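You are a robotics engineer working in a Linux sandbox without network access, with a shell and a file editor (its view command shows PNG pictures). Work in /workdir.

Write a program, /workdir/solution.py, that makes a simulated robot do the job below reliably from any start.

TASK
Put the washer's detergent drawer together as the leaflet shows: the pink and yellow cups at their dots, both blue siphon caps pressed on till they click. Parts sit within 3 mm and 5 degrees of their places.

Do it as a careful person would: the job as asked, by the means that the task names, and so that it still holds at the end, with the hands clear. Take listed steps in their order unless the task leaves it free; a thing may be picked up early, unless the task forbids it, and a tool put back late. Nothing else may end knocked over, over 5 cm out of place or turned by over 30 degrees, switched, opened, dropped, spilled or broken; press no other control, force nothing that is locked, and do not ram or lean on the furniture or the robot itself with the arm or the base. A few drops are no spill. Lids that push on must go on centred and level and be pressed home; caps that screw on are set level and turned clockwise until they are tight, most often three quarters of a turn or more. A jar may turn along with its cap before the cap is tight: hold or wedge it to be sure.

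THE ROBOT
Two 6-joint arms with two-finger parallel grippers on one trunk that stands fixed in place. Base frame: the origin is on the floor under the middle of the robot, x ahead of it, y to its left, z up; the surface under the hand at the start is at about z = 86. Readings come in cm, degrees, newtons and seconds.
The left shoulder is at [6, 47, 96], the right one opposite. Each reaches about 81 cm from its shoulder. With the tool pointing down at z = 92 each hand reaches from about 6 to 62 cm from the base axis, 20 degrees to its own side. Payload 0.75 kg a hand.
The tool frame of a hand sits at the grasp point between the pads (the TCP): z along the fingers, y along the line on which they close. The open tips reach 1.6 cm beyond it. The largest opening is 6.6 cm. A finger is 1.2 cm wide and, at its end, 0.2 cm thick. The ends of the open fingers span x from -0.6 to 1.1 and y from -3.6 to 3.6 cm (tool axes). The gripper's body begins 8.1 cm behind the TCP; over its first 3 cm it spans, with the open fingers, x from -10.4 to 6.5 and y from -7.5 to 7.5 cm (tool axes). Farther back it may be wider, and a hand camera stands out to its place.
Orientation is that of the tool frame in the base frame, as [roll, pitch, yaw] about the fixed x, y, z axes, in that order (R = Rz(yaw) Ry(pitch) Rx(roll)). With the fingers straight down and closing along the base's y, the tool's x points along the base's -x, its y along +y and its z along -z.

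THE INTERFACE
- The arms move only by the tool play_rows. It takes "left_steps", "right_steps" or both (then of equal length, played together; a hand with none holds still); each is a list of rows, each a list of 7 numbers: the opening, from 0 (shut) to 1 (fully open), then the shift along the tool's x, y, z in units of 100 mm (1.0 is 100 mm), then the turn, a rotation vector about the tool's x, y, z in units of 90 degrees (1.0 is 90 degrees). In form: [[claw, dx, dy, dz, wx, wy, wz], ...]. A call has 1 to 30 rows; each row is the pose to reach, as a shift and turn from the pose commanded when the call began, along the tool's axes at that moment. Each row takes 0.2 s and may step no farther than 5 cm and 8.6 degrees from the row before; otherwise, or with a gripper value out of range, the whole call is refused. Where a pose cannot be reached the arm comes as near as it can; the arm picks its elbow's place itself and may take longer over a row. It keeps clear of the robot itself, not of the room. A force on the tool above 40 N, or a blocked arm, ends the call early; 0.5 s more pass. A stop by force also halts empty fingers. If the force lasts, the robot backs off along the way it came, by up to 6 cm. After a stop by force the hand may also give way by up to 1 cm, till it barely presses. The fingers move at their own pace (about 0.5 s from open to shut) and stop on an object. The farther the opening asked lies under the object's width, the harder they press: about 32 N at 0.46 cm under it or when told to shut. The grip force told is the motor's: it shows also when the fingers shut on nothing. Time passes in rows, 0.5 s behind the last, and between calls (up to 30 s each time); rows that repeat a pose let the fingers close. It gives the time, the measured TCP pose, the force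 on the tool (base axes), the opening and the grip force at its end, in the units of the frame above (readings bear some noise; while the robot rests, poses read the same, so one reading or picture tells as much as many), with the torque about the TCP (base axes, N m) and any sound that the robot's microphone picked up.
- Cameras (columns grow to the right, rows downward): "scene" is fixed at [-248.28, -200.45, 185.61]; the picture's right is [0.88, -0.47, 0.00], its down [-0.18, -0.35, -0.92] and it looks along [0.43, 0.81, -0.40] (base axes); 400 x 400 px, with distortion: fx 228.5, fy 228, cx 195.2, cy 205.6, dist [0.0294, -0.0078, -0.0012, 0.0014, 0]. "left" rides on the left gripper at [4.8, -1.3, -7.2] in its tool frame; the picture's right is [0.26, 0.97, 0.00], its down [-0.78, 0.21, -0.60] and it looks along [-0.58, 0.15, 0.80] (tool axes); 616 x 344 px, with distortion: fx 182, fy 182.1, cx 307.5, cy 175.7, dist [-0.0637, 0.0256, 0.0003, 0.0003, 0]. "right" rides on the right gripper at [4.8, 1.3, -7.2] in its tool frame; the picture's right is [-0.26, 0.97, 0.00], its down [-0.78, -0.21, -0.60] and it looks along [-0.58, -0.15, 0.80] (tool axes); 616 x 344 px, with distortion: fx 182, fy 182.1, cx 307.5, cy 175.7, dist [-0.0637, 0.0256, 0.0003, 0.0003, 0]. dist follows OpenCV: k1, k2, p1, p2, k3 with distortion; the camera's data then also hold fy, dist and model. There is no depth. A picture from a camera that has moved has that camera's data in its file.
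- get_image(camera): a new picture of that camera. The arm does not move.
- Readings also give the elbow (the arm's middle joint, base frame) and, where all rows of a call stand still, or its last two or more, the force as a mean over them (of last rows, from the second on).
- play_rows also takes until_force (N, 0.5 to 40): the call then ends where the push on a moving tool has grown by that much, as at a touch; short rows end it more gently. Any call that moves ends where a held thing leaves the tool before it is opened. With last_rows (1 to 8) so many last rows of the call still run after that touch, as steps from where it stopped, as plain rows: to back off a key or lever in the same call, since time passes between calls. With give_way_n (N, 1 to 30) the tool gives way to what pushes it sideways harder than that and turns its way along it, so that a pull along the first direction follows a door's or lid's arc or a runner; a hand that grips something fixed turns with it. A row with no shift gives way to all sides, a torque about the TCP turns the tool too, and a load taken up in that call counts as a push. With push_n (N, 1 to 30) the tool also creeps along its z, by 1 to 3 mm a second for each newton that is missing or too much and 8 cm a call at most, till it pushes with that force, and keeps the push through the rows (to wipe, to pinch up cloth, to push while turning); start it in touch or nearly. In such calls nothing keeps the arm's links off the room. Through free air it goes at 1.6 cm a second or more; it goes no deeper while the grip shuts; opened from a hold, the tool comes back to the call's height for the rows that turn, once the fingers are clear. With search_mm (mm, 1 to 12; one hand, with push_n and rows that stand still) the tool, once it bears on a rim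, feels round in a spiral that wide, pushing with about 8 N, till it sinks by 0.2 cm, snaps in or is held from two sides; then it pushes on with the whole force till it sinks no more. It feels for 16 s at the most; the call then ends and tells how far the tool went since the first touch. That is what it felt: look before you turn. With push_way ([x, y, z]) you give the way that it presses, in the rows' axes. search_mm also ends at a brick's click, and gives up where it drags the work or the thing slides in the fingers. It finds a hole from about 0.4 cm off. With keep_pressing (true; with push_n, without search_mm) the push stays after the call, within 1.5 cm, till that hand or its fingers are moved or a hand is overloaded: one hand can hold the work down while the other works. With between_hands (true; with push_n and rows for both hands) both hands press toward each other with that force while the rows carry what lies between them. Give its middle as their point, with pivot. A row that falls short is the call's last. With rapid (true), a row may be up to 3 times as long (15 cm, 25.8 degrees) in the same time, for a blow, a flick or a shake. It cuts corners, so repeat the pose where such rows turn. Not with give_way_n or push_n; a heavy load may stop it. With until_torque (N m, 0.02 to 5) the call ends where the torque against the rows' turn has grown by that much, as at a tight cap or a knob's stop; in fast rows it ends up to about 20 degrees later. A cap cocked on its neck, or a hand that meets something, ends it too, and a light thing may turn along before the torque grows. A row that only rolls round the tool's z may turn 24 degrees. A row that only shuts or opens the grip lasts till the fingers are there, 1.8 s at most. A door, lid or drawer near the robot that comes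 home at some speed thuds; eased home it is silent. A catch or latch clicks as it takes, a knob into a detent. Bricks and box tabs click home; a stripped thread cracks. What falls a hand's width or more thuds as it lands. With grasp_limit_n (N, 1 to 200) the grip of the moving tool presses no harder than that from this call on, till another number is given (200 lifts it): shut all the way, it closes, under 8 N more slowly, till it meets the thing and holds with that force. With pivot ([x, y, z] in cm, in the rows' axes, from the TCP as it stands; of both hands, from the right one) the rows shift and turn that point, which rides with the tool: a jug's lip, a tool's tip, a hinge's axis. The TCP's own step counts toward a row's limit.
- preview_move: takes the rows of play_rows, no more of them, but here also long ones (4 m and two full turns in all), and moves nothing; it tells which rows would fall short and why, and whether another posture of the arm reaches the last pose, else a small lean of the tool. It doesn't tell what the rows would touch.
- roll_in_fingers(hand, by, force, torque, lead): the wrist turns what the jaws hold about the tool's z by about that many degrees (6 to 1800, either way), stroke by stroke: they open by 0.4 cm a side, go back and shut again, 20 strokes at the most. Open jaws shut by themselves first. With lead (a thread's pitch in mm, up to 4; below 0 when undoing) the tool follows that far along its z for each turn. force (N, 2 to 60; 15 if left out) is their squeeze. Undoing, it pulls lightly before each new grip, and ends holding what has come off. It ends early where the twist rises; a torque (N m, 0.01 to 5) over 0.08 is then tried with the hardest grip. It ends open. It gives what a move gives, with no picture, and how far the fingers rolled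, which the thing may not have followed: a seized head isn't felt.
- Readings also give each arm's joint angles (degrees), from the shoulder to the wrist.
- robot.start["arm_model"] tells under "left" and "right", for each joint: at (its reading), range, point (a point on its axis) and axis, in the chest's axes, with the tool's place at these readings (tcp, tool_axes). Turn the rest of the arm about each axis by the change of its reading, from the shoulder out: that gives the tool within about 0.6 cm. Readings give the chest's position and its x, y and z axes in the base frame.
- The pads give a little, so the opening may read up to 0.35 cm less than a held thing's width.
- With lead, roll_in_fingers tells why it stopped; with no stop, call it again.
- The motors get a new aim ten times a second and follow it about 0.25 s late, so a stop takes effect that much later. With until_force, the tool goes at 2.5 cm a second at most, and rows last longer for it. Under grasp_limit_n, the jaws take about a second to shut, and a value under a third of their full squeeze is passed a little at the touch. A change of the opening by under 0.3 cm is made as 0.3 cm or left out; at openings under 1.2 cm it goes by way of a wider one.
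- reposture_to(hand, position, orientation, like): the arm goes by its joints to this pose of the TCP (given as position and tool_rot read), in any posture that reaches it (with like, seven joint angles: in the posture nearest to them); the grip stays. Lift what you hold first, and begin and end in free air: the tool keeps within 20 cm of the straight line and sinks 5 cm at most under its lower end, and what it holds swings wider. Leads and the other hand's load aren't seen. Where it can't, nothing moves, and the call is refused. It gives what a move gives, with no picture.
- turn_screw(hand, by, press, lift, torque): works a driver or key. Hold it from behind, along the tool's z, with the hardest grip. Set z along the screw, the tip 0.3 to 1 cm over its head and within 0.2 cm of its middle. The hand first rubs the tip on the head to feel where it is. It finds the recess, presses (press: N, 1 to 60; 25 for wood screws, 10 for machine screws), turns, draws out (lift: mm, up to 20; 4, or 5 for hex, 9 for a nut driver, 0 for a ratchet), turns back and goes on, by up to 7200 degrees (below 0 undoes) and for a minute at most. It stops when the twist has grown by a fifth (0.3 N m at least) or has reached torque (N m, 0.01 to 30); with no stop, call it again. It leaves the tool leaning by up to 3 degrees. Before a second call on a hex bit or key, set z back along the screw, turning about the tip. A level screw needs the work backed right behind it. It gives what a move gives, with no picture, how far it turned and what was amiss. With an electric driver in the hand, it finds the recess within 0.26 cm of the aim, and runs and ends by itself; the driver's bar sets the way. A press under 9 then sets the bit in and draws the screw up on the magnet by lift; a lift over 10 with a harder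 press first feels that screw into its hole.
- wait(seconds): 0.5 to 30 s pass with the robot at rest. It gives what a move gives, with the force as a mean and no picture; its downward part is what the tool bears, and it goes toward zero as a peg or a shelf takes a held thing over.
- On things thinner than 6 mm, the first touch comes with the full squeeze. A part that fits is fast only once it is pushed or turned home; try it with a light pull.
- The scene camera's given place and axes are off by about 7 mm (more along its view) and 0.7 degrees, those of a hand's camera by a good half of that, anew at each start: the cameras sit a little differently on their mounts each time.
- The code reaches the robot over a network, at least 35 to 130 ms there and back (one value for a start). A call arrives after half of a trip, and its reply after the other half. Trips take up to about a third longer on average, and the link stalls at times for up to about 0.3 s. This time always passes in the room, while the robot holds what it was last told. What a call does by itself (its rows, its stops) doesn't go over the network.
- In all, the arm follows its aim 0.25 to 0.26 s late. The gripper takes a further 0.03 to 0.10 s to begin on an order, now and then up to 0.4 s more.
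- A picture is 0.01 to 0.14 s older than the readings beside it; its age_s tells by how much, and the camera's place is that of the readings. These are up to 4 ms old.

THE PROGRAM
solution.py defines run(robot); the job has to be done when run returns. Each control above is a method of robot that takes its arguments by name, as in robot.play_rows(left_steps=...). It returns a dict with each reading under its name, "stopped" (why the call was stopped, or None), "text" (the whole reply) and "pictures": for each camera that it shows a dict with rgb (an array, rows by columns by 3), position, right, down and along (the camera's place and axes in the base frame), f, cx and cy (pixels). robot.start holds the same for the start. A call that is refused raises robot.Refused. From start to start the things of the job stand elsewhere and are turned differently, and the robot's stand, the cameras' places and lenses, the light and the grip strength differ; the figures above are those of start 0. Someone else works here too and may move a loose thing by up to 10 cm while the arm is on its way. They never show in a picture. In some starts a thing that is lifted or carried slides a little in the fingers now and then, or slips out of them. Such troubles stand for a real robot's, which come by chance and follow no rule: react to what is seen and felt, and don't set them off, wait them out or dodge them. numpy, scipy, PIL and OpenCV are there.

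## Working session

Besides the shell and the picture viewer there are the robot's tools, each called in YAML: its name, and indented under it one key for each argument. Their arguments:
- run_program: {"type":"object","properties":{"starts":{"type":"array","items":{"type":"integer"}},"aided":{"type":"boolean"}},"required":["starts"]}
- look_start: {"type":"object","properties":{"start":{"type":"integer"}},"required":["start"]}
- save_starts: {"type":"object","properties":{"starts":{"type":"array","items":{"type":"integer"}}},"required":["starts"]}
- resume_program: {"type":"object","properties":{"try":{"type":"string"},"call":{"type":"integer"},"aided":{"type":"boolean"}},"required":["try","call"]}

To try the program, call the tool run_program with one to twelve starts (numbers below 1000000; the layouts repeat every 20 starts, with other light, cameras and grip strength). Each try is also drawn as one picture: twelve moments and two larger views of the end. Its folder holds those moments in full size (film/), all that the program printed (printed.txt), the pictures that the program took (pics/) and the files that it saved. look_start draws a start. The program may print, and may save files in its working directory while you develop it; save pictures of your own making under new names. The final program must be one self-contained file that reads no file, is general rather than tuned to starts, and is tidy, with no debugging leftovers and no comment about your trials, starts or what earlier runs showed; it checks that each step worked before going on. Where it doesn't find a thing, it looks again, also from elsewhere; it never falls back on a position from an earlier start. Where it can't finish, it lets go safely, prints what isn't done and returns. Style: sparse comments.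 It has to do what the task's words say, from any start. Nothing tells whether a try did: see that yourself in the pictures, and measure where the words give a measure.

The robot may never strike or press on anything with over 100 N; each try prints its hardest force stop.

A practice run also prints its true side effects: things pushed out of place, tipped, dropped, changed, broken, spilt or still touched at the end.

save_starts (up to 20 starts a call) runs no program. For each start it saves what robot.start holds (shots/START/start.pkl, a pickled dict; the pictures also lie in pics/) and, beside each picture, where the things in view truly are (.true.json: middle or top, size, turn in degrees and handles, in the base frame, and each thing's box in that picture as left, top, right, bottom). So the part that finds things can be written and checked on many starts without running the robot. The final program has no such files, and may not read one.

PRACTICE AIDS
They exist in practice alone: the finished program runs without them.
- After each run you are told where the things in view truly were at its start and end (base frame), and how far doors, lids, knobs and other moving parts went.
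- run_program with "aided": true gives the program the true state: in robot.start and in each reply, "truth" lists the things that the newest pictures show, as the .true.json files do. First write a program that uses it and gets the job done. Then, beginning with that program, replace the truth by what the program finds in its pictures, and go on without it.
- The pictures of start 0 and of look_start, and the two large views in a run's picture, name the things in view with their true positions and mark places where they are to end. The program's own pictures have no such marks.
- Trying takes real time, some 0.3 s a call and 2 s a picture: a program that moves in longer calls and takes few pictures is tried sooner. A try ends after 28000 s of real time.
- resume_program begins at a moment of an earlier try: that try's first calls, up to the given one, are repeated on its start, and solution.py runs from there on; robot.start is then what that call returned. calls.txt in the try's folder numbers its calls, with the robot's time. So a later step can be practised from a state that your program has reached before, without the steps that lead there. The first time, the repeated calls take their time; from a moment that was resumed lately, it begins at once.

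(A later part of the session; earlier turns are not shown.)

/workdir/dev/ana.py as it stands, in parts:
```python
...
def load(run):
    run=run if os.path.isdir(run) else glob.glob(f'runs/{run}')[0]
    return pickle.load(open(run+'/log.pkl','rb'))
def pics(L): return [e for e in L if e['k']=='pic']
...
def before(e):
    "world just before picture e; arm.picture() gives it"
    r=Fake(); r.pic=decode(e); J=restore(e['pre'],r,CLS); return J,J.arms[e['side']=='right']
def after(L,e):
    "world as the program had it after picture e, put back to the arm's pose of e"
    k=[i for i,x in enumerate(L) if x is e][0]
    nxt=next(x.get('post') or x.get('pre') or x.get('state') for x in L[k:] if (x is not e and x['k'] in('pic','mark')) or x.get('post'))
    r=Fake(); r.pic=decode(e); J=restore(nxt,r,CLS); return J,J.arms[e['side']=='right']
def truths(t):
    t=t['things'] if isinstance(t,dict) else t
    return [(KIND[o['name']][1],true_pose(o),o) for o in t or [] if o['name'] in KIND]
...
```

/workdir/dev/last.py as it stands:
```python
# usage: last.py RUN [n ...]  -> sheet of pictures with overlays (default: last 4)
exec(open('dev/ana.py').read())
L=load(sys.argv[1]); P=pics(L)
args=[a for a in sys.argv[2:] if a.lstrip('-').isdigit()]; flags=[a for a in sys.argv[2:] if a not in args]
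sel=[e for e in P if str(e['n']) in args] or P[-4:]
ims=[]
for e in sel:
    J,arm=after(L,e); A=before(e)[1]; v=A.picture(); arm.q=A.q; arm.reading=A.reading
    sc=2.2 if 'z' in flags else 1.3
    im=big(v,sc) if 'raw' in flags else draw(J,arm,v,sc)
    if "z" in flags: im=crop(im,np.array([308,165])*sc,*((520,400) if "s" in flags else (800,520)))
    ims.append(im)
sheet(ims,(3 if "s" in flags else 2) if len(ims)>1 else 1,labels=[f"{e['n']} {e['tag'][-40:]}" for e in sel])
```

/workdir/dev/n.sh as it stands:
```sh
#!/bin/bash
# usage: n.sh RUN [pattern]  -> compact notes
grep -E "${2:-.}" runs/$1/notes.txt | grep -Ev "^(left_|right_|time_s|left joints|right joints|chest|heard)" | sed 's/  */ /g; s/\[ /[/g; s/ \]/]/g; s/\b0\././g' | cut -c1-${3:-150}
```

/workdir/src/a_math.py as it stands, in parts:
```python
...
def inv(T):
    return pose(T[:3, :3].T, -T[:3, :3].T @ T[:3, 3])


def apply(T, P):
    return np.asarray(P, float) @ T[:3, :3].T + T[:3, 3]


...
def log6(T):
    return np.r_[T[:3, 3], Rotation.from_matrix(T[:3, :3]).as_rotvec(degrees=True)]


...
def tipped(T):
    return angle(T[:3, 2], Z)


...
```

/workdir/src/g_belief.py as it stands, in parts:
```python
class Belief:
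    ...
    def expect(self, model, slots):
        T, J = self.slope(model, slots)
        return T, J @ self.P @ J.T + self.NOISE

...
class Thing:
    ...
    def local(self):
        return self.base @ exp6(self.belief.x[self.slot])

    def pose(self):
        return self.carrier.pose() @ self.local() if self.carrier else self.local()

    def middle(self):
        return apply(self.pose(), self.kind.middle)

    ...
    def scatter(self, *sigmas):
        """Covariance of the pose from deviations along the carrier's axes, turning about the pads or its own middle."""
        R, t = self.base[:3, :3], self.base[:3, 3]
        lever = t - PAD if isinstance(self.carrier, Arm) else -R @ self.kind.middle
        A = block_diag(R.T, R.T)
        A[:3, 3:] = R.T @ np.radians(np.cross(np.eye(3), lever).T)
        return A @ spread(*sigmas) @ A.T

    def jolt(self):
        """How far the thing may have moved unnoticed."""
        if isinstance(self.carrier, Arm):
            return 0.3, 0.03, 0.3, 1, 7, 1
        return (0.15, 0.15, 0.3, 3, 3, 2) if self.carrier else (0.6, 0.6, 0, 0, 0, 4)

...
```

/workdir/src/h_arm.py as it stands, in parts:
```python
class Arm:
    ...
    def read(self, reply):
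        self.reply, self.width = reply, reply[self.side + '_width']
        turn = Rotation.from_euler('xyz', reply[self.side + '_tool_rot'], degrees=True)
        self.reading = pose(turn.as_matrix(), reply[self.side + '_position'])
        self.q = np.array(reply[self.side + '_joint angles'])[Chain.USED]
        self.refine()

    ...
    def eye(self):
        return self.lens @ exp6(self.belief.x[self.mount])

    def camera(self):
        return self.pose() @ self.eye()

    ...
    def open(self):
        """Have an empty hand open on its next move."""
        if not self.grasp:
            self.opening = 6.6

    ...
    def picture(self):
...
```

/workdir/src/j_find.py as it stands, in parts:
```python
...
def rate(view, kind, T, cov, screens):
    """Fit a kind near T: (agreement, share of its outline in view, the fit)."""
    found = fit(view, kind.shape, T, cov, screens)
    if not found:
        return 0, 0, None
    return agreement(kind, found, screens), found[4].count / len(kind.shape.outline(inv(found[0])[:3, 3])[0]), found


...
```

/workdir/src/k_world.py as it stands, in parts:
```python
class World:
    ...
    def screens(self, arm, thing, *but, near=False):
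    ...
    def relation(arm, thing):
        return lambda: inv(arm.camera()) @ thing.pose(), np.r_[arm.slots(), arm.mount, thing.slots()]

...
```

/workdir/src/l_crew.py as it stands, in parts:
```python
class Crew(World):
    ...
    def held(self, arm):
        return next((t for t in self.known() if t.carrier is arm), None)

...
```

```bash
cd /workdir; export OMP_NUM_THREADS=1; dev/n.sh 016_start4 "GO strainer|SITS str" 120 | tail -22 | cut -c1-75;  dev/n.sh 016_start7 "TROUBLE|PLAN str" 100 | awk -F'[][]' '$2<306'; python3 dev/last.py 016_start4 342 344 355 364 385 396 z s
```

```text
[399] GO strainer [3.97 .9 .] miss [.04 -.19 .66] [.79 .3 -.29] F 4.30
[402] GO strainer [5.65 -1. 1.] miss [.03 .05 .01] [.37 -.31 .18] F -2.30
[404] GO strainer [4.87 -1. 1.] miss [-.05 .09 .02] [.58 .17 .15] F 1.40
[406] GO strainer [3.97 .9 .] miss [-.02 -.02 .71] [.09 .18 -.19] F 3.80
[412] GO strainer [5.65 -1. 1.] miss [-.09 .13 -.05] [.17 .14 -.17] F -.20
[414] GO strainer [5.65 -1. 1.] miss [-.1 .08 .01] [.16 .25 -.07] F .00
[416] GO strainer [4.87 -1. 1.] miss [.01 -.06 .25] [.21 .29 -.14] F 5.00
[418] GO strainer [3.97 .9 .] miss [-.02 -.28 .65] [.48 .6 .38] F 2.80
[421] GO strainer [5.65 -1. 1.] miss [-.06 .04 .08] [.48 .31 .02] F -1.40
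[423] GO strainer [4.87 -1. 1.] miss [.06 .1 .04] [.82 -.06 .38] F .30
[425] GO strainer [3.97 .9 .] miss [.01 -.11 .67] [-.32 .2 -.22] F 3.60
[428] GO strainer [5.65 -1. 1.] miss [-.05 .22 .09] [.61 .2 .02] F -.50
[430] GO strainer [5.65 -1. 1.] miss [.04 -.03 .02] [-. -.06 .13] F 1.20
[432] GO strainer [4.87 -1. 1.] miss [-.01 -.12 .19] [.36 -.12 .01] F 5.40
[434] GO strainer [3.97 .9 .] miss [.04 -.42 .6] [.35 .06 .37] F 3.60
[437] GO strainer [5.65 -1. 1.] miss [.23 .82 .24] [9.47 -2.13 -1.04] F -.3
[439] GO strainer [5.65 -1. 1.] miss [.04 .03 -.04] [.28 .04 .05] F .50
[441] GO strainer [4.87 -1. 1.] miss [-.08 .04 -.02] [.14 .21 .1] F .30
[443] GO strainer [3.97 .9 .] miss [.23 -.01 -.23] [.33 -.28 .17] F -.40
[445] GO strainer [2 0 0] miss [.17 -.19 -.15] [-.35 -.55 -.13] F 1.40
[447] GO strainer [0 0 0] miss [.17 -.13 .06] [-.04 .12 .06] F 4.30
[451] SITS strainer .52 [.01 -.03 .13 -.6 .82 -1.8]
[82] TROUBLE the cap 1 is not where it was
[281] PLAN strainer strainer 3.35 left 35 2.80 None
[285] TROUBLE the strainer is not where it was
[290] PLAN strainer strainer 4.80 left 35 2.80 None
[295] TROUBLE the strainer is not where it was
[300] PLAN strainer strainer 6.31 left 35 2.80 None
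[305] TROUBLE the strainer is not where it was
```

View /workdir/dev/v.png

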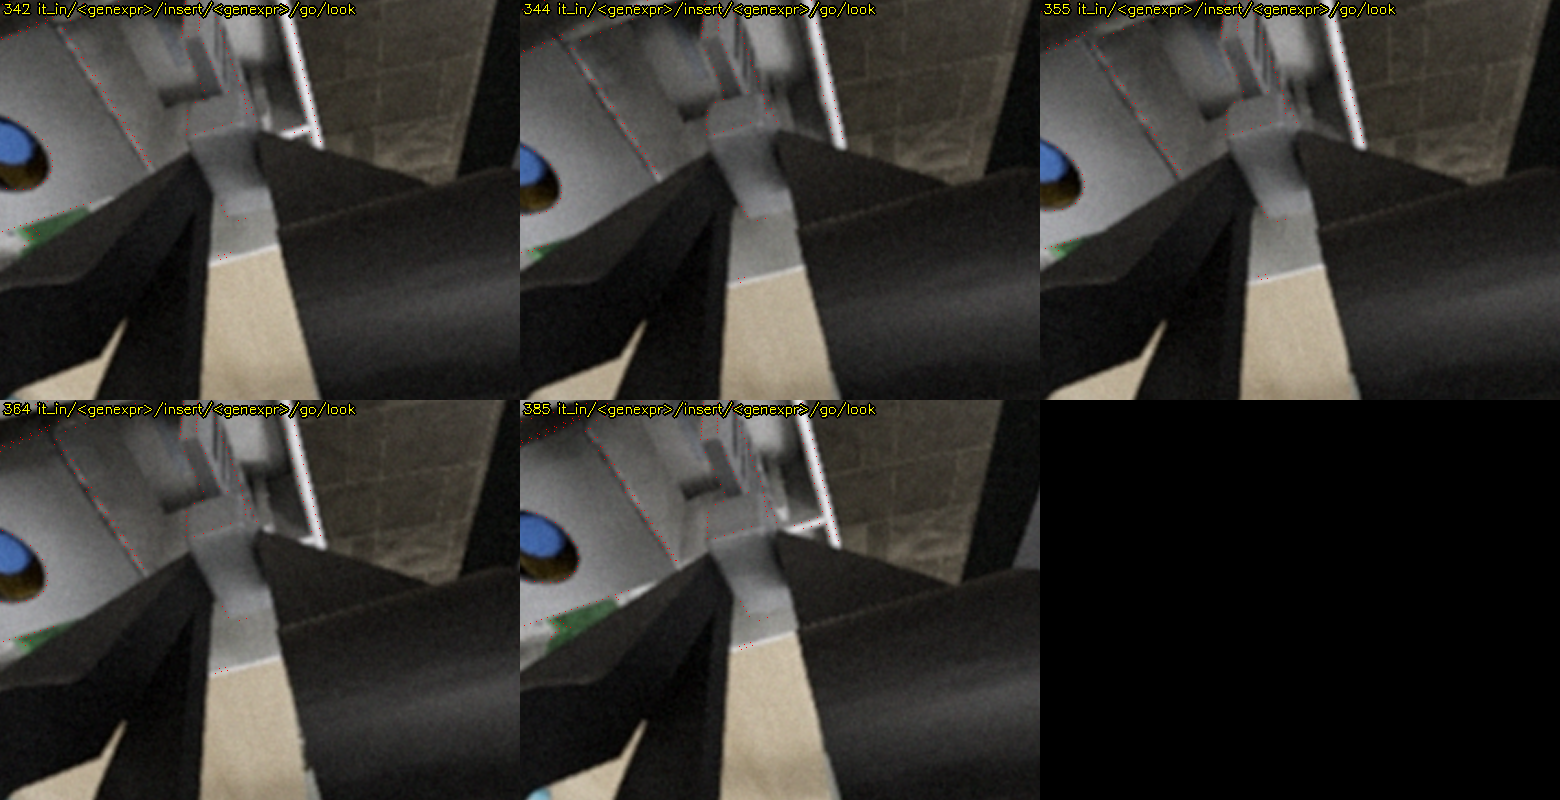

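```bash
cd /workdir; export OMP_NUM_THREADS=1; cat dev/rel.py; python3 dev/rel.py strainer 016_start4 | cut -c1-130 | awk 'NR%2==0' | head -32
```

```text
# believed vs true pose of the worked part in the shell frame, at insertion looks
exec(open('dev/ana.py').read())
for run in sys.argv[2:]:
    L=load(run)
    for e in pics(L):
        if 'scores' not in e or not e['truth']: continue
        names=[n for n in e['scores'] if n.startswith(sys.argv[1])]
        if not names or 'shell' not in e['scores']: continue
        J,arm=after(L,e); t=J.things[names[0]]; tr=e['truth']
        S=[T for k,T,o in truths(tr) if k is SHELL]
        if not S or not t.found() or not J.shell.found(): continue
        b=apply(inv(J.shell.pose()),t.middle())
        c=min([(np.linalg.norm(apply(inv(S[0]),o['centre'])-b),i,apply(inv(S[0]),o['centre']),o['tilt']) for i,(k,T,o) in enumerate(truths(tr)) if k is t.kind] or [None])
        if c: print(run,e['n'],t.name,e['tag'].split('/')[-2],'believed',b.round(2),'true',c[2].round(2),'tilt',round(tipped(t.pose()),1),c[3])
016_start4 334 strainer go believed [9.12 2.9  9.22] true [9.06 2.97 8.9 ] tilt 14.0 8
016_start4 338 strainer go believed [9.23 2.99 8.99] true [9.18 3.16 8.7 ] tilt 6.9 3
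016_start4 342 strainer go believed [9.11 2.62 7.36] true [9.16 2.65 7.  ] tilt 0.4 6
016_start4 347 strainer go believed [9.02 2.55 8.79] true [9.14 2.55 8.7 ] tilt 6.8 12
016_start4 351 strainer go believed [9.11 2.58 8.2 ] true [9.26 2.64 8.1 ] tilt 6.7 12
016_start4 355 strainer go believed [9.09 2.65 6.22] true [9.17 2.75 6.  ] tilt 1.1 5
016_start4 360 strainer go believed [9.28 3.04 8.02] true [9.41 3.02 7.7 ] tilt 6.9 4
016_start4 364 strainer go believed [9.11 2.66 6.59] true [9.23 2.69 6.4 ] tilt 1.3 6
016_start4 369 strainer go believed [8.97 2.74 8.85] true [8.74 2.77 8.5 ] tilt 7.4 13
016_start4 373 strainer go believed [8.71 2.69 7.96] true [8.84 2.75 7.8 ] tilt 1.3 8
016_start4 379 strainer go believed [9.1  3.1  8.96] true [9.21 3.2  8.8 ] tilt 6.3 4
016_start4 383 strainer go believed [9.19 2.98 8.39] true [9.3  3.08 8.2 ] tilt 6.9 4
016_start4 388 strainer go believed [9.13 2.76 8.86] true [9.28 2.98 8.8 ] tilt 7.6 15
016_start4 392 strainer go believed [9.25 2.65 7.99] true [9.35 2.77 7.8 ] tilt 0.6 7
016_start4 397 strainer go believed [9.23 2.87 8.31] true [9.3  3.08 8.1 ] tilt 6.2 4
016_start4 402 strainer go believed [9.02 2.74 8.91] true [9.08 3.02 8.8 ] tilt 7.4 16
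016_start4 406 strainer go believed [8.99 2.63 7.96] true [9.05 2.82 7.8 ] tilt 0.4 8
016_start4 412 strainer go believed [9.07 3.11 8.86] true [9.13 3.31 8.6 ] tilt 6.8 3
016_start4 416 strainer go believed [9.17 2.92 8.37] true [9.21 3.2  8.1 ] tilt 6.8 3
016_start4 421 strainer go believed [9.11 2.73 8.99] true [9.2 3.1 8.9] tilt 7.5 17
016_start4 425 strainer go believed [9.17 2.56 7.92] true [9.27 2.89 7.8 ] tilt 0.5 9
016_start4 430 strainer go believed [9.34 2.96 8.92] true [9.43 3.27 8.6 ] tilt 7.0 4
016_start4 434 strainer go believed [9.34 2.61 7.85] true [9.49 3.05 7.7 ] tilt 0.5 12
016_start4 439 strainer go believed [9.04 2.73 8.87] true [9.04 2.72 8.6 ] tilt 7.3 9
016_start4 443 strainer go believed [9.22 2.62 7.02] true [9.17 2.75 7.  ] tilt 0.3 2
016_start4 447 strainer go believed [9.17 2.73 3.34] true [9.25 2.79 3.4 ] tilt 0.4 1
```

```bash
cd /workdir; export OMP_NUM_THREADS=1; dev/n.sh 016_start4 "look" 150 | awk -F'[][]' '$2>322 && $2<339' | cut -c1-150; cat dev/zoom.py; python3 dev/zoom.py strainer 90 4 016_start4:328 016_start4:332 016_start4:334 016_start4:336 016_start4:430 016_start4:439
```

```text
[323] look ['take', 'expect'] strainer .56 [.05 -.01 -.01 -.03 -.12 -.07]
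[325] look ['move', 'take'] strainer .49 [-. -.03 -.02 -.08 .06 .24]
[328] look ['place', 'move'] strainer .57 [-.14 .1 .3 .46 1.54 -.18]
[331] look ['fit_in', 'expect'] shell .40 [.07 .17 .3 .09 .4 .22]
[332] look ['move', 'fit_in'] shell .47 [-.01 -.01 .01 -.04 .08 -.02] strainer .42 [.15 .08 -.65 1.34 -1.1 .7]
[334] look ['insert', 'go'] shell .47 [-.07 -.09 -.14 .1 .15 -.04] strainer .49 [-.15 -.59 .14 -7.01 2.46 1.64]
[336] look ['insert', 'go'] shell .46 [.03 -.04 .03 -.34 .06 -.06] strainer .51 [-.01 .02 -.07 .43 -.01 -.1]
[338] look ['insert', 'go'] shell .46 [-.02 -.03 -.02 -.03 .07 -.03] strainer .47 [-.01 -.01 -.02 -. .08 -.09]
# usage: zoom.py NAME half scale RUN:n ... -> crops round a thing, with and without overlay
exec(open('dev/ana.py').read())
name,half,sc=sys.argv[1],int(sys.argv[2]),float(sys.argv[3]); ims=[];lab=[]; cache={}
for a in sys.argv[4:]:
    run,n=a.split(':'); L=cache.setdefault(run,None) or load(run); cache[run]=L
    e=next(e for e in pics(L) if e['n']==int(n)); J,arm=after(L,e); A=before(e)[1]; v=A.picture(); arm.q=A.q
    nm=next((k for k in e.get('scores',{}) if k.startswith(name)),name); t=J.things[nm]
    c=v.project(apply(inv(arm.camera()),t.middle()))*sc; w=int(2*half*sc)
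    im=big(v,sc,0.7); dots(im,Sighting(v,t.kind.shape,inv(arm.camera())@t.pose(),J.screens(arm,t,near=True)).uv,sc,(0,0,255),1 if sc>3 else 0)
    ims.append(crop(im,c,w,w)); lab.append(f"{a[4:]} {e.get('scores',{}).get(nm) or 0:.2f}")
sheet(ims,min(len(ims),max(1,1600//w)),labels=lab)
```

View /workdir/dev/v.png

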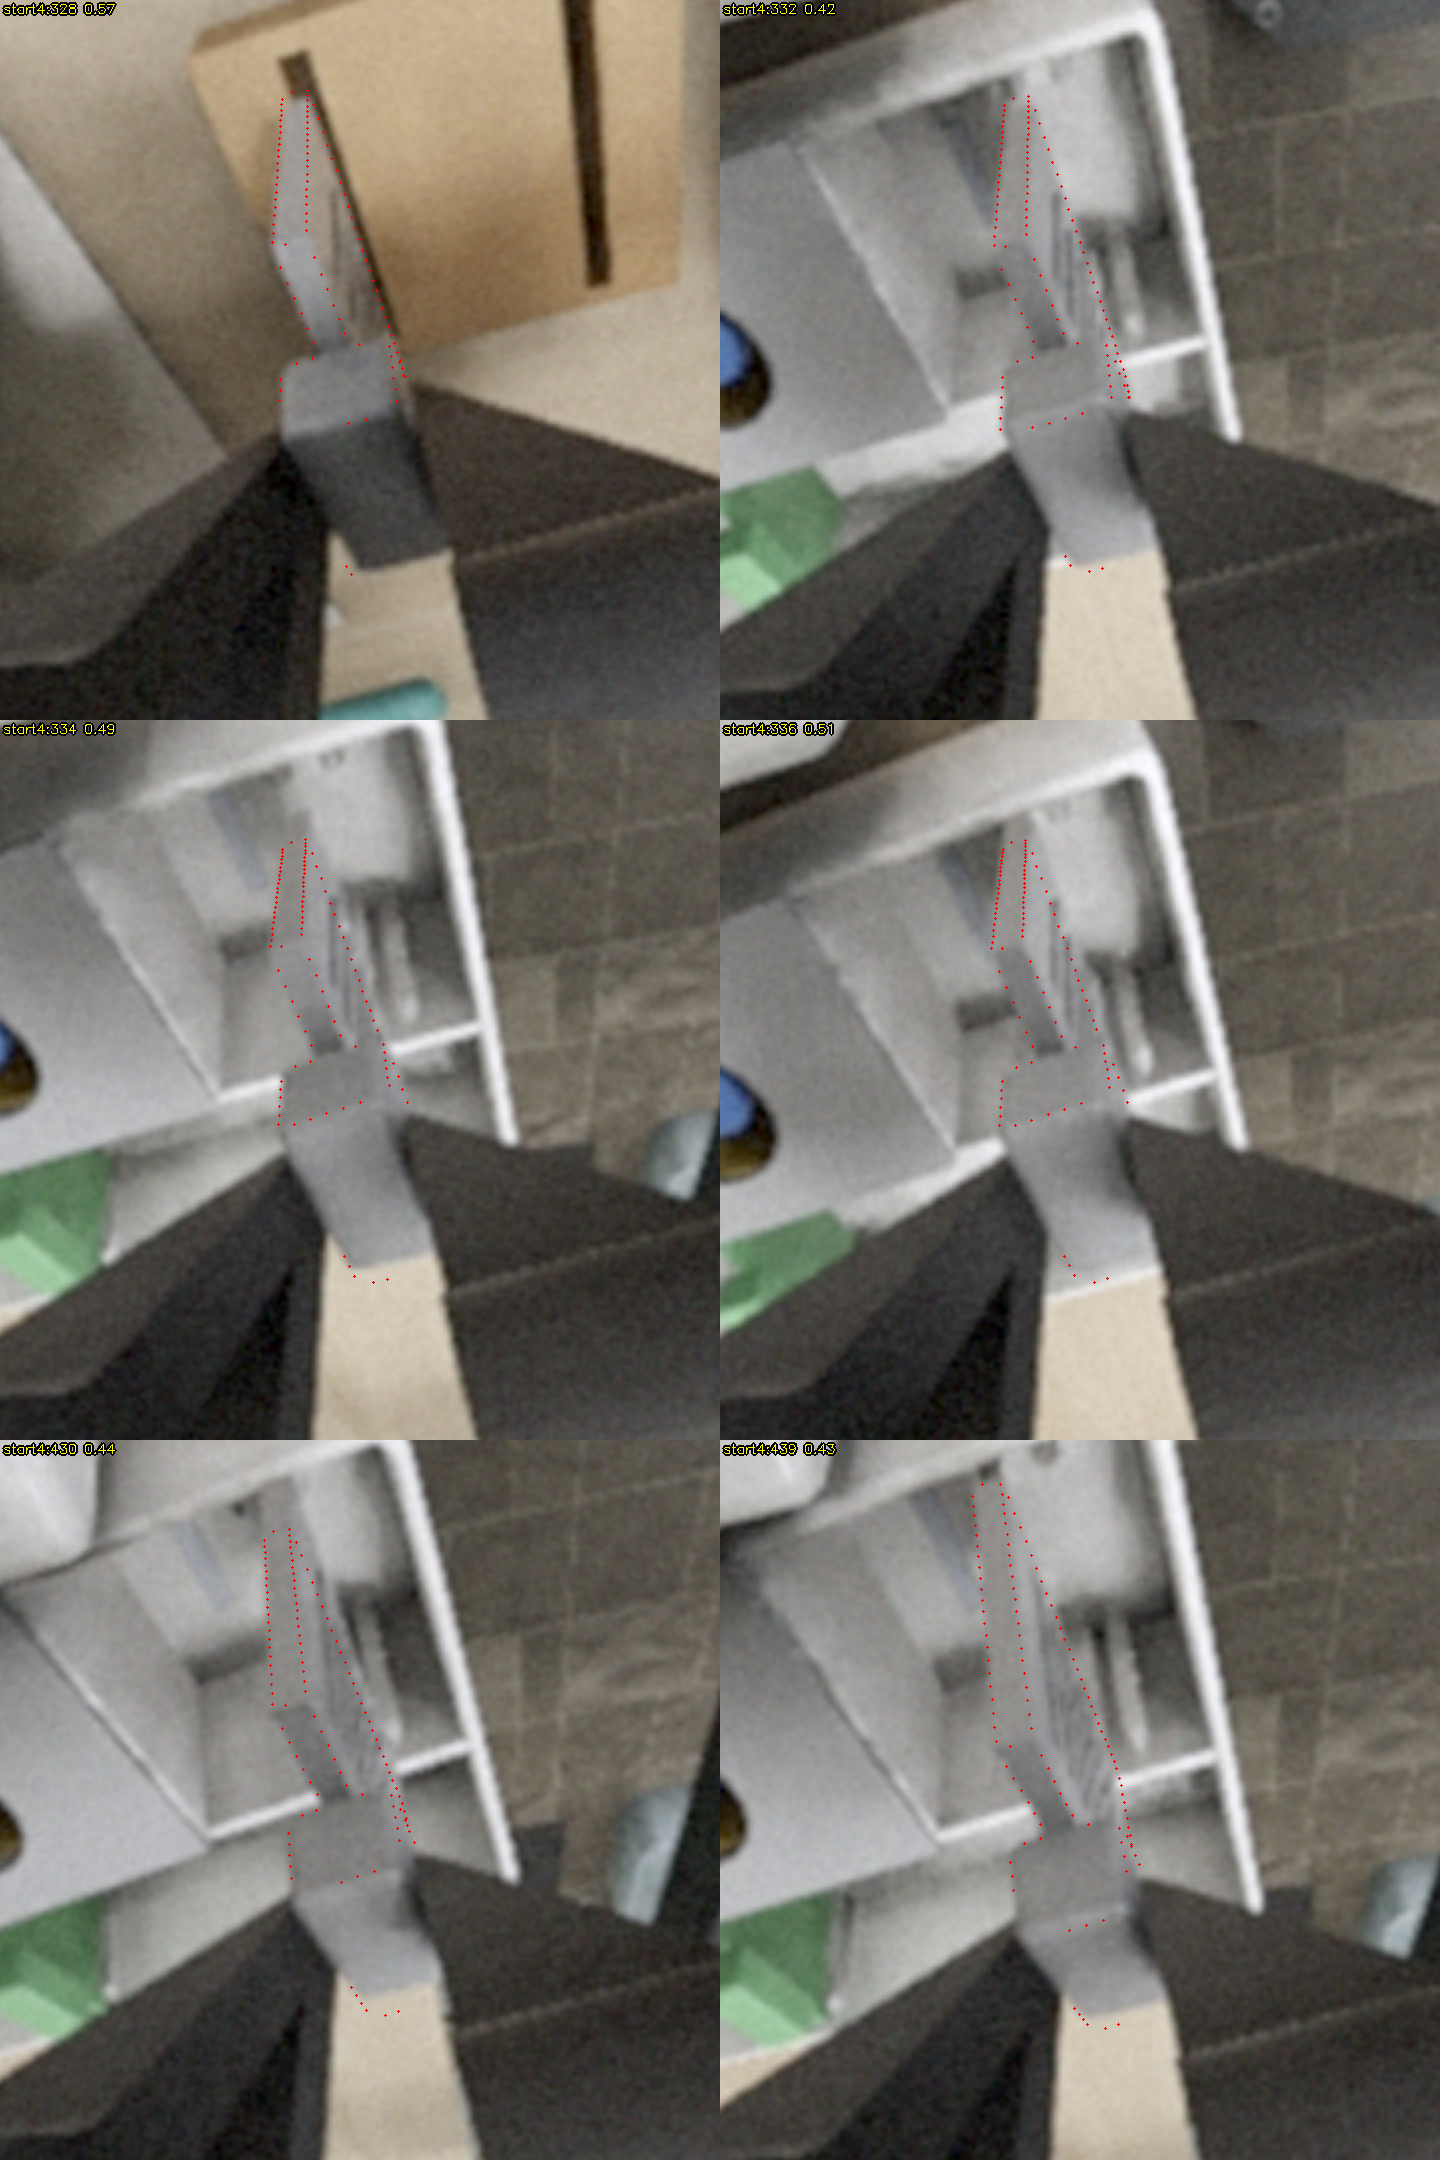

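```bash
cd /workdir; export OMP_NUM_THREADS=1; cat dev/replay.py; cat > dev/q8.py <<'E'
exec(open('dev/ana.py').read())
for run in sys.argv[1:]:
    L=load(run); prev=None
    for e in pics(L):
        if 'scores' not in e or not e['truth']: continue
        J,arm=before(e); t=J.held(arm)
        if not t or t.name not in e['scores']: 
            if not t: prev=None
            continue
        v=arm.picture(); scr=J.screens(arm,t,near=True); T,cov=J.belief.expect(*J.relation(arm,t))
        s0,_,f0=rate(v,t.kind,T,cov,scr); s1,_,f1=rate(v,t.kind,T,cov+t.scatter(*t.jolt()),scr)
        J2,a2=after(L,e); a2.q=arm.q
        c=[(np.linalg.norm(o['centre']-t.middle()),o) for k,S,o in truths(e['truth']) if k is t.kind]
        if not c or not f0 or not f1: continue
        o=min(c,key=first)[1]; tc=apply(inv(a2.pose()),o['centre']); 
        d=apply(arm.eye()@f1[0],t.kind.middle)-apply(t.local(),t.kind.middle); r=log6(arm.eye()@f1[0]@inv(t.local()))[4]
        if s1-s0>0.05: print(run[4:],e['n'],t.name,e['tag'].split('/')[-2][:8],f'{s0:.2f}>{s1:.2f} sh {f0[3]:.2f}>{f1[3]:.2f} est',d[[0,2]].round(1),round(r),'true',(tc-prev)[[0,2]].round(1) if prev is not None else (tc-apply(t.local(),t.kind.middle))[[0,2]].round(1),'tilt',round(tipped(arm.camera()@f0[0])),round(tipped(arm.camera()@f1[0])),o['tilt'])
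        prev=tc
E
(python3 dev/q8.py 016_start{2,4,7,8} > /tmp/a.txt & python3 dev/q8.py 016_start{9,10,11,12} 015_start{1,3} > /tmp/b.txt; wait); cat /tmp/a.txt /tmp/b.txt | sed 's/\b0\././g; s/  */ /g; s/start//' | head -70
```

```text
# shadow replay of whole runs with the present estimator: replay.py [v] [NAME] RUN...   (stats: believed - true in the shell frame)
exec(open('dev/ana.py').read())
from collections import defaultdict
REC=Fake(); REC.n=0; Crew.look=_look
runs=[a for a in sys.argv[1:] if '_start' in a]; V=[a[2:] for a in sys.argv[1:] if a.startswith('v=')]
for a in sys.argv[1:]:
    if a.startswith('x='): exec(a[2:])
D=defaultdict(list); SC=defaultdict(list)
def nm(c): return c and getattr(c,'name',None) or c and c.side
for run in runs:
    L=load(run); J=None; last=None
    for e in pics(L):
        J0,a0=before(e)
        if J is None: J,_=before(e); rb=J.robot
        arm=J.arms[e['side']=='right']; rb.pic=decode(e)
        for n,t0 in J0.things.items():
            t=J.things[n]; was=last and last.things[n]
            if was is None or nm(t0.carrier)==nm(was.carrier) and (t0.base is None)==(was.base is None) and (t0.base is None or np.allclose(t0.base,was.base)): continue
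            if t0.base is None: t.base is not None and t.found() and t.forget(); continue
            if not t.found(): continue
            if isinstance(t0.carrier,Arm):
                A=J.arms[t0.carrier.side=='right']; g=t0.carrier.grasp; b=inv(A.pose())@t.pose(); ideal=inv(g.tool)@t.kind.nearest(inv(g.tool),b)
                slip=log6(shift(-PAD)@b@inv(ideal)@shift(PAD))*[1,0,1,0,1,0]; t.put(shift(PAD)@exp6(slip)@shift(-PAD)@ideal,A,0.08,0.04,0.08,0.7,1.2,0.7); A.grasp=g
            elif t0.carrier is not None: t.put(t0.base,J.shell,*((0.12,0.12,0.3,2,2,1.5) if isinstance(was.carrier,Arm) else (0.07,0.04,0.04,0.4,0.4,0.6)))
            elif isinstance(was.carrier,Arm): t.rest(t0.pose(),0.5,10 if t.kind is CAP else 3)
            elif 'scores' in e: t.rest(t.pose()@inv(was.pose())@t0.pose(),.2,2)
        arm.width,arm.travelled,arm.q=a0.width,a0.travelled,a0.q
        if 'scores' not in e:
            miss=[t for t in J.things.values() if not t.found()]
            J.scan(arm,miss if 'locate' in e['tag'] else None); last=after(L,e)[0]
            for n in ('cap 1','cap 2'):
                a,b=J.things['cap 1'],J.things['cap 2']; c=last.things['cap 1']
                if a.found() and b.found() and c.found() and not a.carrier and not b.carrier and np.linalg.norm(a.middle()-c.middle())>np.linalg.norm(b.middle()-c.middle()):
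                    J.things['cap 1'],J.things['cap 2']=b,a; a.name,b.name=b.name,a.name
            for n in ('cap 1','cap 2'):
                t,c=J.things[n],last.things[n]
                if t.found() and c.found() and t.pose()[:3,2]@c.pose()[:3,2]<0: t.rest(t.pose()@shift(3.7*Z)@pose(rot(Y,180)),.3,3)
            continue
        last=after(L,e)[0]
        if 'genexpr>/go' in e['tag'] and J.held(arm) and J.shell.found(): J.shell.doubt(0.1,0.1,0,0,0,0.7); J.held(arm).doubt(0.04,0.01,0.04,0.3,1,0.3)
        things=[J.things[n] for n in e['scores'] if J.things[n].found()]; sc=J.look(arm,*things)
        for t,s in zip(things,sc):
            where='hand' if t.carrier is arm else 'seat' if t.carrier else 'bench'
            if s is not None and (e['scores'][t.name] or 0)>.3: SC[t.name[:3],where].append(s)
            tr=truths(e['truth']); S=[T for k,T,o in tr if k is SHELL]; c=[o for k,T,o in tr if k is t.kind]
            if not c or t.kind is SHELL: continue
            o=min(c,key=lambda o:np.linalg.norm(o['centre']-t.middle())); d=''
            if S and J.shell.found() and 'shell' in e['scores']:
                d=apply(inv(J.shell.pose()),t.middle())-apply(inv(S[0]),o['centre']); x=unit((inv(J.shell.pose())@arm.pose())[:3,0]*[1,1,0])
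                if where=='hand': D[t.name[:3],'touch' if 'genexpr' in e['tag'] else 'free'].append([*d,d@x,d@np.cross(Z,x),abs(tipped(t.pose())-o['tilt'])])
                d=d.round(2)
            elif where=='hand': D[t.name[:3],'air'].append([0,0,t.middle()[2]-o['centre'][2],0,0,abs(tipped(t.pose())-o['tilt'])])
            if any(t.name.startswith(v) for v in V): print(run[4:],e['n'],t.name,e['tag'].split('/')[-3][:6],'%.2f/%.2f'%(s or 0,e['scores'][t.name] or 0),'tilt %.1f/%d'%(tipped(t.pose()),o['tilt']),'dz %.2f'%(t.middle()[2]-o['centre'][2]),d)
for k in sorted(D): a=np.array(D[k]); print(k,len(a),np.median(a,0).round(2),a.std(0).round(2))
print(' '.join(f"{k[0]}/{k[1]} {np.median(SC[k]):.2f}>{min(SC[k]):.2f}" for k in sorted(SC)))
2 84 yellow go .40>.48 sh .45>.54 est [-.1 .1] 3 true [.1 .1] tilt 0 3 0
2 124 cap 1 go .69>.76 sh .70>.80 est [ .1 -.1] 0 true [ . -.] tilt 1 1 1
2 126 cap 1 go .70>.78 sh .71>.80 est [ .1 -.1] 0 true [-. .] tilt 2 1 1
2 182 cap 2 fit_in .79>.85 sh .81>.87 est [ .1 -.1] 1 true [ .4 -.1] tilt 1 1 1
2 190 cap 2 go .74>.86 sh .76>.87 est [ .1 -.2] 0 true [-. .1] tilt 1 1 2
4 49 pink go .52>.58 sh .55>.58 est [-. -.] 2 true [ . -.] tilt 1 3 1
4 147 cap 1 fit_in .72>.78 sh .75>.81 est [-.1 .2] 6 true [ .5 -.2] tilt 1 5 0
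4 153 cap 1 go .50>.60 sh .55>.61 est [-.2 . ] -4 true [. .] tilt 3 7 3
4 179 cap 2 move .67>.78 sh .74>.81 est [-.1 -.2] 2 true [-.4 -.1] tilt 0 3 1
4 182 cap 2 fit_in .67>.73 sh .69>.75 est [ .1 -. ] -2 true [ .6 -.2] tilt 1 2 3
4 186 cap 2 go .68>.75 sh .70>.78 est [ . -.1] -1 true [ . -.] tilt 1 2 1
4 188 cap 2 go .55>.67 sh .57>.67 est [-.3 .1] -10 true [-. .1] tilt 0 10 4
4 301 gate move .54>.64 sh .57>.61 est [ . -.2] 4 true [-.6 -.1] tilt 1 2 0
4 332 strainer fit_in .27>.41 sh .33>.49 est [.2 .5] 2 true [.8 .3] tilt 0 2 2
4 360 strainer go .41>.47 sh .43>.49 est [.1 .1] 3 true [.1 . ] tilt 7 4 4
4 388 strainer go .43>.50 sh .45>.51 est [.1 . ] 3 true [-. -.] tilt 7 10 15
4 390 strainer go .45>.51 sh .46>.51 est [.1 .1] 3 true [-. -.] tilt 7 10 14
4 437 strainer go .35>.44 sh .34>.44 est [ . -.1] 1 true [.1 . ] tilt 8 8 19
4 443 strainer go .38>.44 sh .43>.45 est [.1 .1] 3 true [-. -.1] tilt 0 3 2
4 467 panel fit_in .26>.31 sh .32>.42 est [.1 .1] -2 true [-.4 .4] tilt 1 2 1
4 489 panel go .23>.29 sh .32>.43 est [ .2 -. ] 1 true [-. -.1] tilt 4 5 3
7 121 cap 1 move .64>.94 sh .73>.95 est [ . -.2] 10 true [-.1 -.2] tilt 90 99 90
7 141 cap 1 fit_in .62>.81 sh .69>.85 est [ . -.] 4 true [ .1 -.1] tilt 1 4 1
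7 145 cap 1 go .66>.81 sh .69>.82 est [ . -.1] 7 true [. .] tilt 3 2 1
7 150 cap 1 go .66>.72 sh .74>.76 est [-.1 .2] -1 true [-.1 -. ] tilt 2 3 0
7 182 cap 2 set_down .74>.93 sh .77>.94 est [ .1 -.1] 3 true [-.3 -.1] tilt 8 6 7
7 196 cap 2 move .28>.89 sh .36>.91 est [-.3 -.3] -1 true [-.2 -.4] tilt 1 1 0
7 201 cap 2 go .67>.74 sh .72>.77 est [-. .] 0 true [. .] tilt 6 6 6
7 205 cap 2 go .60>.69 sh .67>.73 est [ .1 -.2] -1 true [. .1] tilt 5 5 6
7 236 cover fit_in .61>.66 sh .61>.67 est [-.1 -.1] -1 true [-.1 .3] tilt 1 2 2
7 333 strainer move .46>.52 sh .47>.51 est [ . -.1] 4 true [ .2 -.2] tilt 1 4 2
7 336 strainer fit_in .30>.37 sh .34>.39 est [-.2 .2] -2 true [-.1 .2] tilt 1 3 1
7 350 strainer go .42>.54 sh .45>.56 est [ . -.3] 1 true [-. -.1] tilt 1 2 1
7 372 panel fit_in .37>.43 sh .45>.48 est [. .1] -1 true [.1 . ] tilt 1 0 3
7 376 panel go .34>.40 sh .40>.50 est [-. -.1] 1 true [.1 .1] tilt 5 4 5
7 378 panel go .42>.54 sh .52>.56 est [-. .1] 0 true [-.1 -.1] tilt 5 6 6
8 90 cap 1 set_down .81>.88 sh .85>.90 est [ . -.1] 3 true [.5 . ] tilt 90 93 91
8 107 cap 1 set_down .85>.90 sh .86>.93 est [ . -.3] -3 true [-. .1] tilt 9 5 8
8 127 cap 1 go .69>.77 sh .74>.80 est [ .1 -.1] 0 true [ . -.] tilt 1 1 0
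8 129 cap 1 go .68>.76 sh .73>.78 est [ . -.1] 0 true [.1 . ] tilt 0 1 1
8 133 cap 1 go .50>.61 sh .54>.63 est [ .1 -.1] -1 true [ . -.] tilt 3 4 3
8 135 cap 1 go .39>.54 sh .44>.55 est [-.3 .2] -3 true [-.1 -. ] tilt 3 7 4
8 191 cap 2 go .67>.73 sh .69>.76 est [-.1 .1] -1 true [.1 . ] tilt 4 6 4
8 193 cap 2 go .58>.69 sh .61>.71 est [ .1 -.1] -1 true [-. -.] tilt 5 5 5
8 195 cap 2 go .63>.75 sh .64>.76 est [ .1 -.1] 2 true [-. .] tilt 5 2 3
8 235 cover move .53>.60 sh .59>.61 est [ . -.] 0 true [ .4 -.1] tilt 0 1 1
8 279 gate go .45>.61 sh .55>.63 est [-.2 .4] 1 true [.1 . ] tilt 0 1 1
8 350 panel go .39>.46 sh .49>.50 est [-.2 -. ] -2 true [. .] tilt 5 7 6
8 356 panel go .41>.52 sh .48>.59 est [.1 .3] -1 true [ . -.] tilt 0 1 1
9 90 cap 1 move .59>.76 sh .68>.84 est [ .1 -.4] -1 true [-. .] tilt 90 89 90
9 115 cap 1 go .50>.66 sh .54>.67 est [ .1 -.1] 0 true [-. .] tilt 5 4 4
9 269 gate fit_in .61>.68 sh .62>.66 est [-.2 .2] -1 true [ .6 -.2] tilt 1 2 1
9 275 gate go .59>.66 sh .60>.63 est [-.1 .1] -2 true [ .1 -. ] tilt 0 2 1
9 297 strainer go .55>.60 sh .58>.60 est [ .1 -.1] 1 true [.3 .1] tilt 6 5 8
9 320 panel move .39>.51 sh .56>.60 est [-.2 . ] 2 true [-.1 .1] tilt 2 3 1
9 344 panel set_down .21>.26 sh .35>.40 est [-.2 -.1] -3 true [-.8 .1] tilt 0 3 6
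10 63 yellow fit_in .23>.46 sh .28>.47 est [.1 .6] -2 true [-.4 .6] tilt 1 3 4
10 119 cap 1 go .68>.74 sh .72>.77 est [ .1 -.2] -1 true [-.1 -. ] tilt 2 2 3
10 168 cap 2 move .79>.91 sh .83>.92 est [-.2 -.1] 3 true [ .1 -.3] tilt 0 3 0
10 173 cap 2 go .60>.71 sh .65>.76 est [ .1 -.1] -1 true [ . -.] tilt 3 1 2
10 181 cap 2 go .59>.70 sh .64>.71 est [ . -.1] 2 true [-.1 -. ] tilt 5 4 6
11 154 cap 1 fit_in .58>.69 sh .63>.69 est [-.1 . ] 3 true [ .5 -. ] tilt 0 3 1
11 156 cap 1 go .36>.61 sh .42>.62 est [-.2 . ] 0 true [-.1 -. ] tilt 3 2 3
12 56 pink go .39>.49 sh .46>.53 est [ .1 -.2] 4 true [-. .] tilt 2 4 0
12 121 cap 1 fit_in .78>.84 sh .79>.86 est [-.1 .1] 5 true [-.2 . ] tilt 1 5 1
12 123 cap 1 go .63>.75 sh .69>.79 est [-.1 .2] 4 true [-.1 -. ] tilt 0 5 1
12 188 cap 2 set_down .86>.95 sh .87>.95 est [ .1 -. ] 2 true [ .3 -.1] tilt 7 7 8
12 202 cap 2 move .22>.87 sh .33>.89 est [-.3 -.3] 2 true [-.8 -.1] tilt 0 2 0
12 213 cap 2 go .69>.75 sh .72>.77 est [-. .] -6 true [-.1 -.1] tilt 1 6 4
12 291 gate move .23>.46 sh .27>.48 est [.1 .1] 7 true [-.2 .2] tilt 2 7 7
```

```bash
cd /workdir; export OMP_NUM_THREADS=1; dev/n.sh 016_start7 "look" 110 | awk -F'[][]' '$2>280 && $2<297'; dev/n.sh 016_start8 "look|width|grip" 110 | awk -F'[][]' '$2>309 && $2<319'; dev/n.sh 016_start12 "look|width|grip|GO" 110 | awk -F'[][]' '$2>348 && $2<360 || $2>404 && $2<417'; python3 dev/zoom.py strainer 120 2.2 016_start7:283 016_start7:285 016_start7:295; cp dev/v.png dev/v2.png; python3 dev/last.py 016_start12 351 359 369 412
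```

```text
[281] look ['advance', 'sits'] gate .57 [-.4 .35 -.53 3.66 -.7 -1.62]
[283] look ['take', 'expect'] strainer .33 [.48 -.46 .22 .07 -.06 .95]
[285] look ['take', 'expect'] strainer .27 [.07 .03 -.11 .12 .12 -.02]
[293] look ['take', 'expect'] strainer .34 [.08 -.14 -.02 -.21 .11 -.1]
[295] look ['take', 'expect'] strainer .27 [.11 .01 -.06 .09 .01 -.01]
[312] look ['take', 'expect'] panel .52 [-.35 -.55 .61 -.96 .05 -.59]
[314] look ['take', 'expect'] panel .43 [. -.01 -.08 .13 .02 -.14]
[316] look ['move', 'take'] panel .34 [.02 -.15 .04 -.19 -.05 -.07]
[316] grip miss [.1 .11 -.13 -.35 .19 -.11]
[317] width 2.24 1.40 26.20
[317] TROUBLE the grip on the panel missed
[351] look ['take', 'expect'] shell .27 [.37 .19 .02 .26 -.6 .12]
[357] look ['take', 'expect'] shell .60 [.53 .21 .23 .5 -.53 -.15]
[359] look ['take', 'expect'] shell .25 [.02 -.05 -.05 -.16 .05 .1]
[406] look ['insert', 'go'] shell .64 [-.07 -.02 -.06 .01 .12 .01] panel .44 [-. . . -.04 . -.03]
[406] GO panel [5.72 -1. 1.] miss [.22 -.24 .48] [-.64 -.33 .14] F -1.30
[408] look ['<genexpr>', 'go'] shell .63 [.01 -.05 -.01 .02 .04 -.01] panel .47 [.02 .07 .01 .64 -.22 -.2]
[408] GO panel [5 -1 1] miss [.25 -.13 1.01] [-.17 -1.26 -.15] F 6.20
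[411] look ['insert', 'go'] shell .66 [-. .02 -.15 .02 .2 .12] panel .58 [.01 . -. -.02 -.04 -.04]
[411] GO panel [5.72 -1. 1.] miss [.23 -.13 .58] [-.7 -.72 -.06] F 2.60
[413] look ['insert', 'go'] shell .63 [-.04 -.01 -.02 -.01 .1 -.03] panel .57 [.07 -.58 .05 -5.05 -.6 .34]
[413] GO panel [5.72 -1. 1.] miss [.24 -.62 .13] [-5.37 -1.1 .44] F 5.70
[415] look ['fit_in', 'expect'] shell .64 [-.03 -.06 -.01 .02 .08 -.1]
[416] look ['move', 'fit_in'] shell .64 [. -. -.01 .02 -.02 -.] panel .57 [.02 -.02 -.01 -.24 -.16 .09]
```

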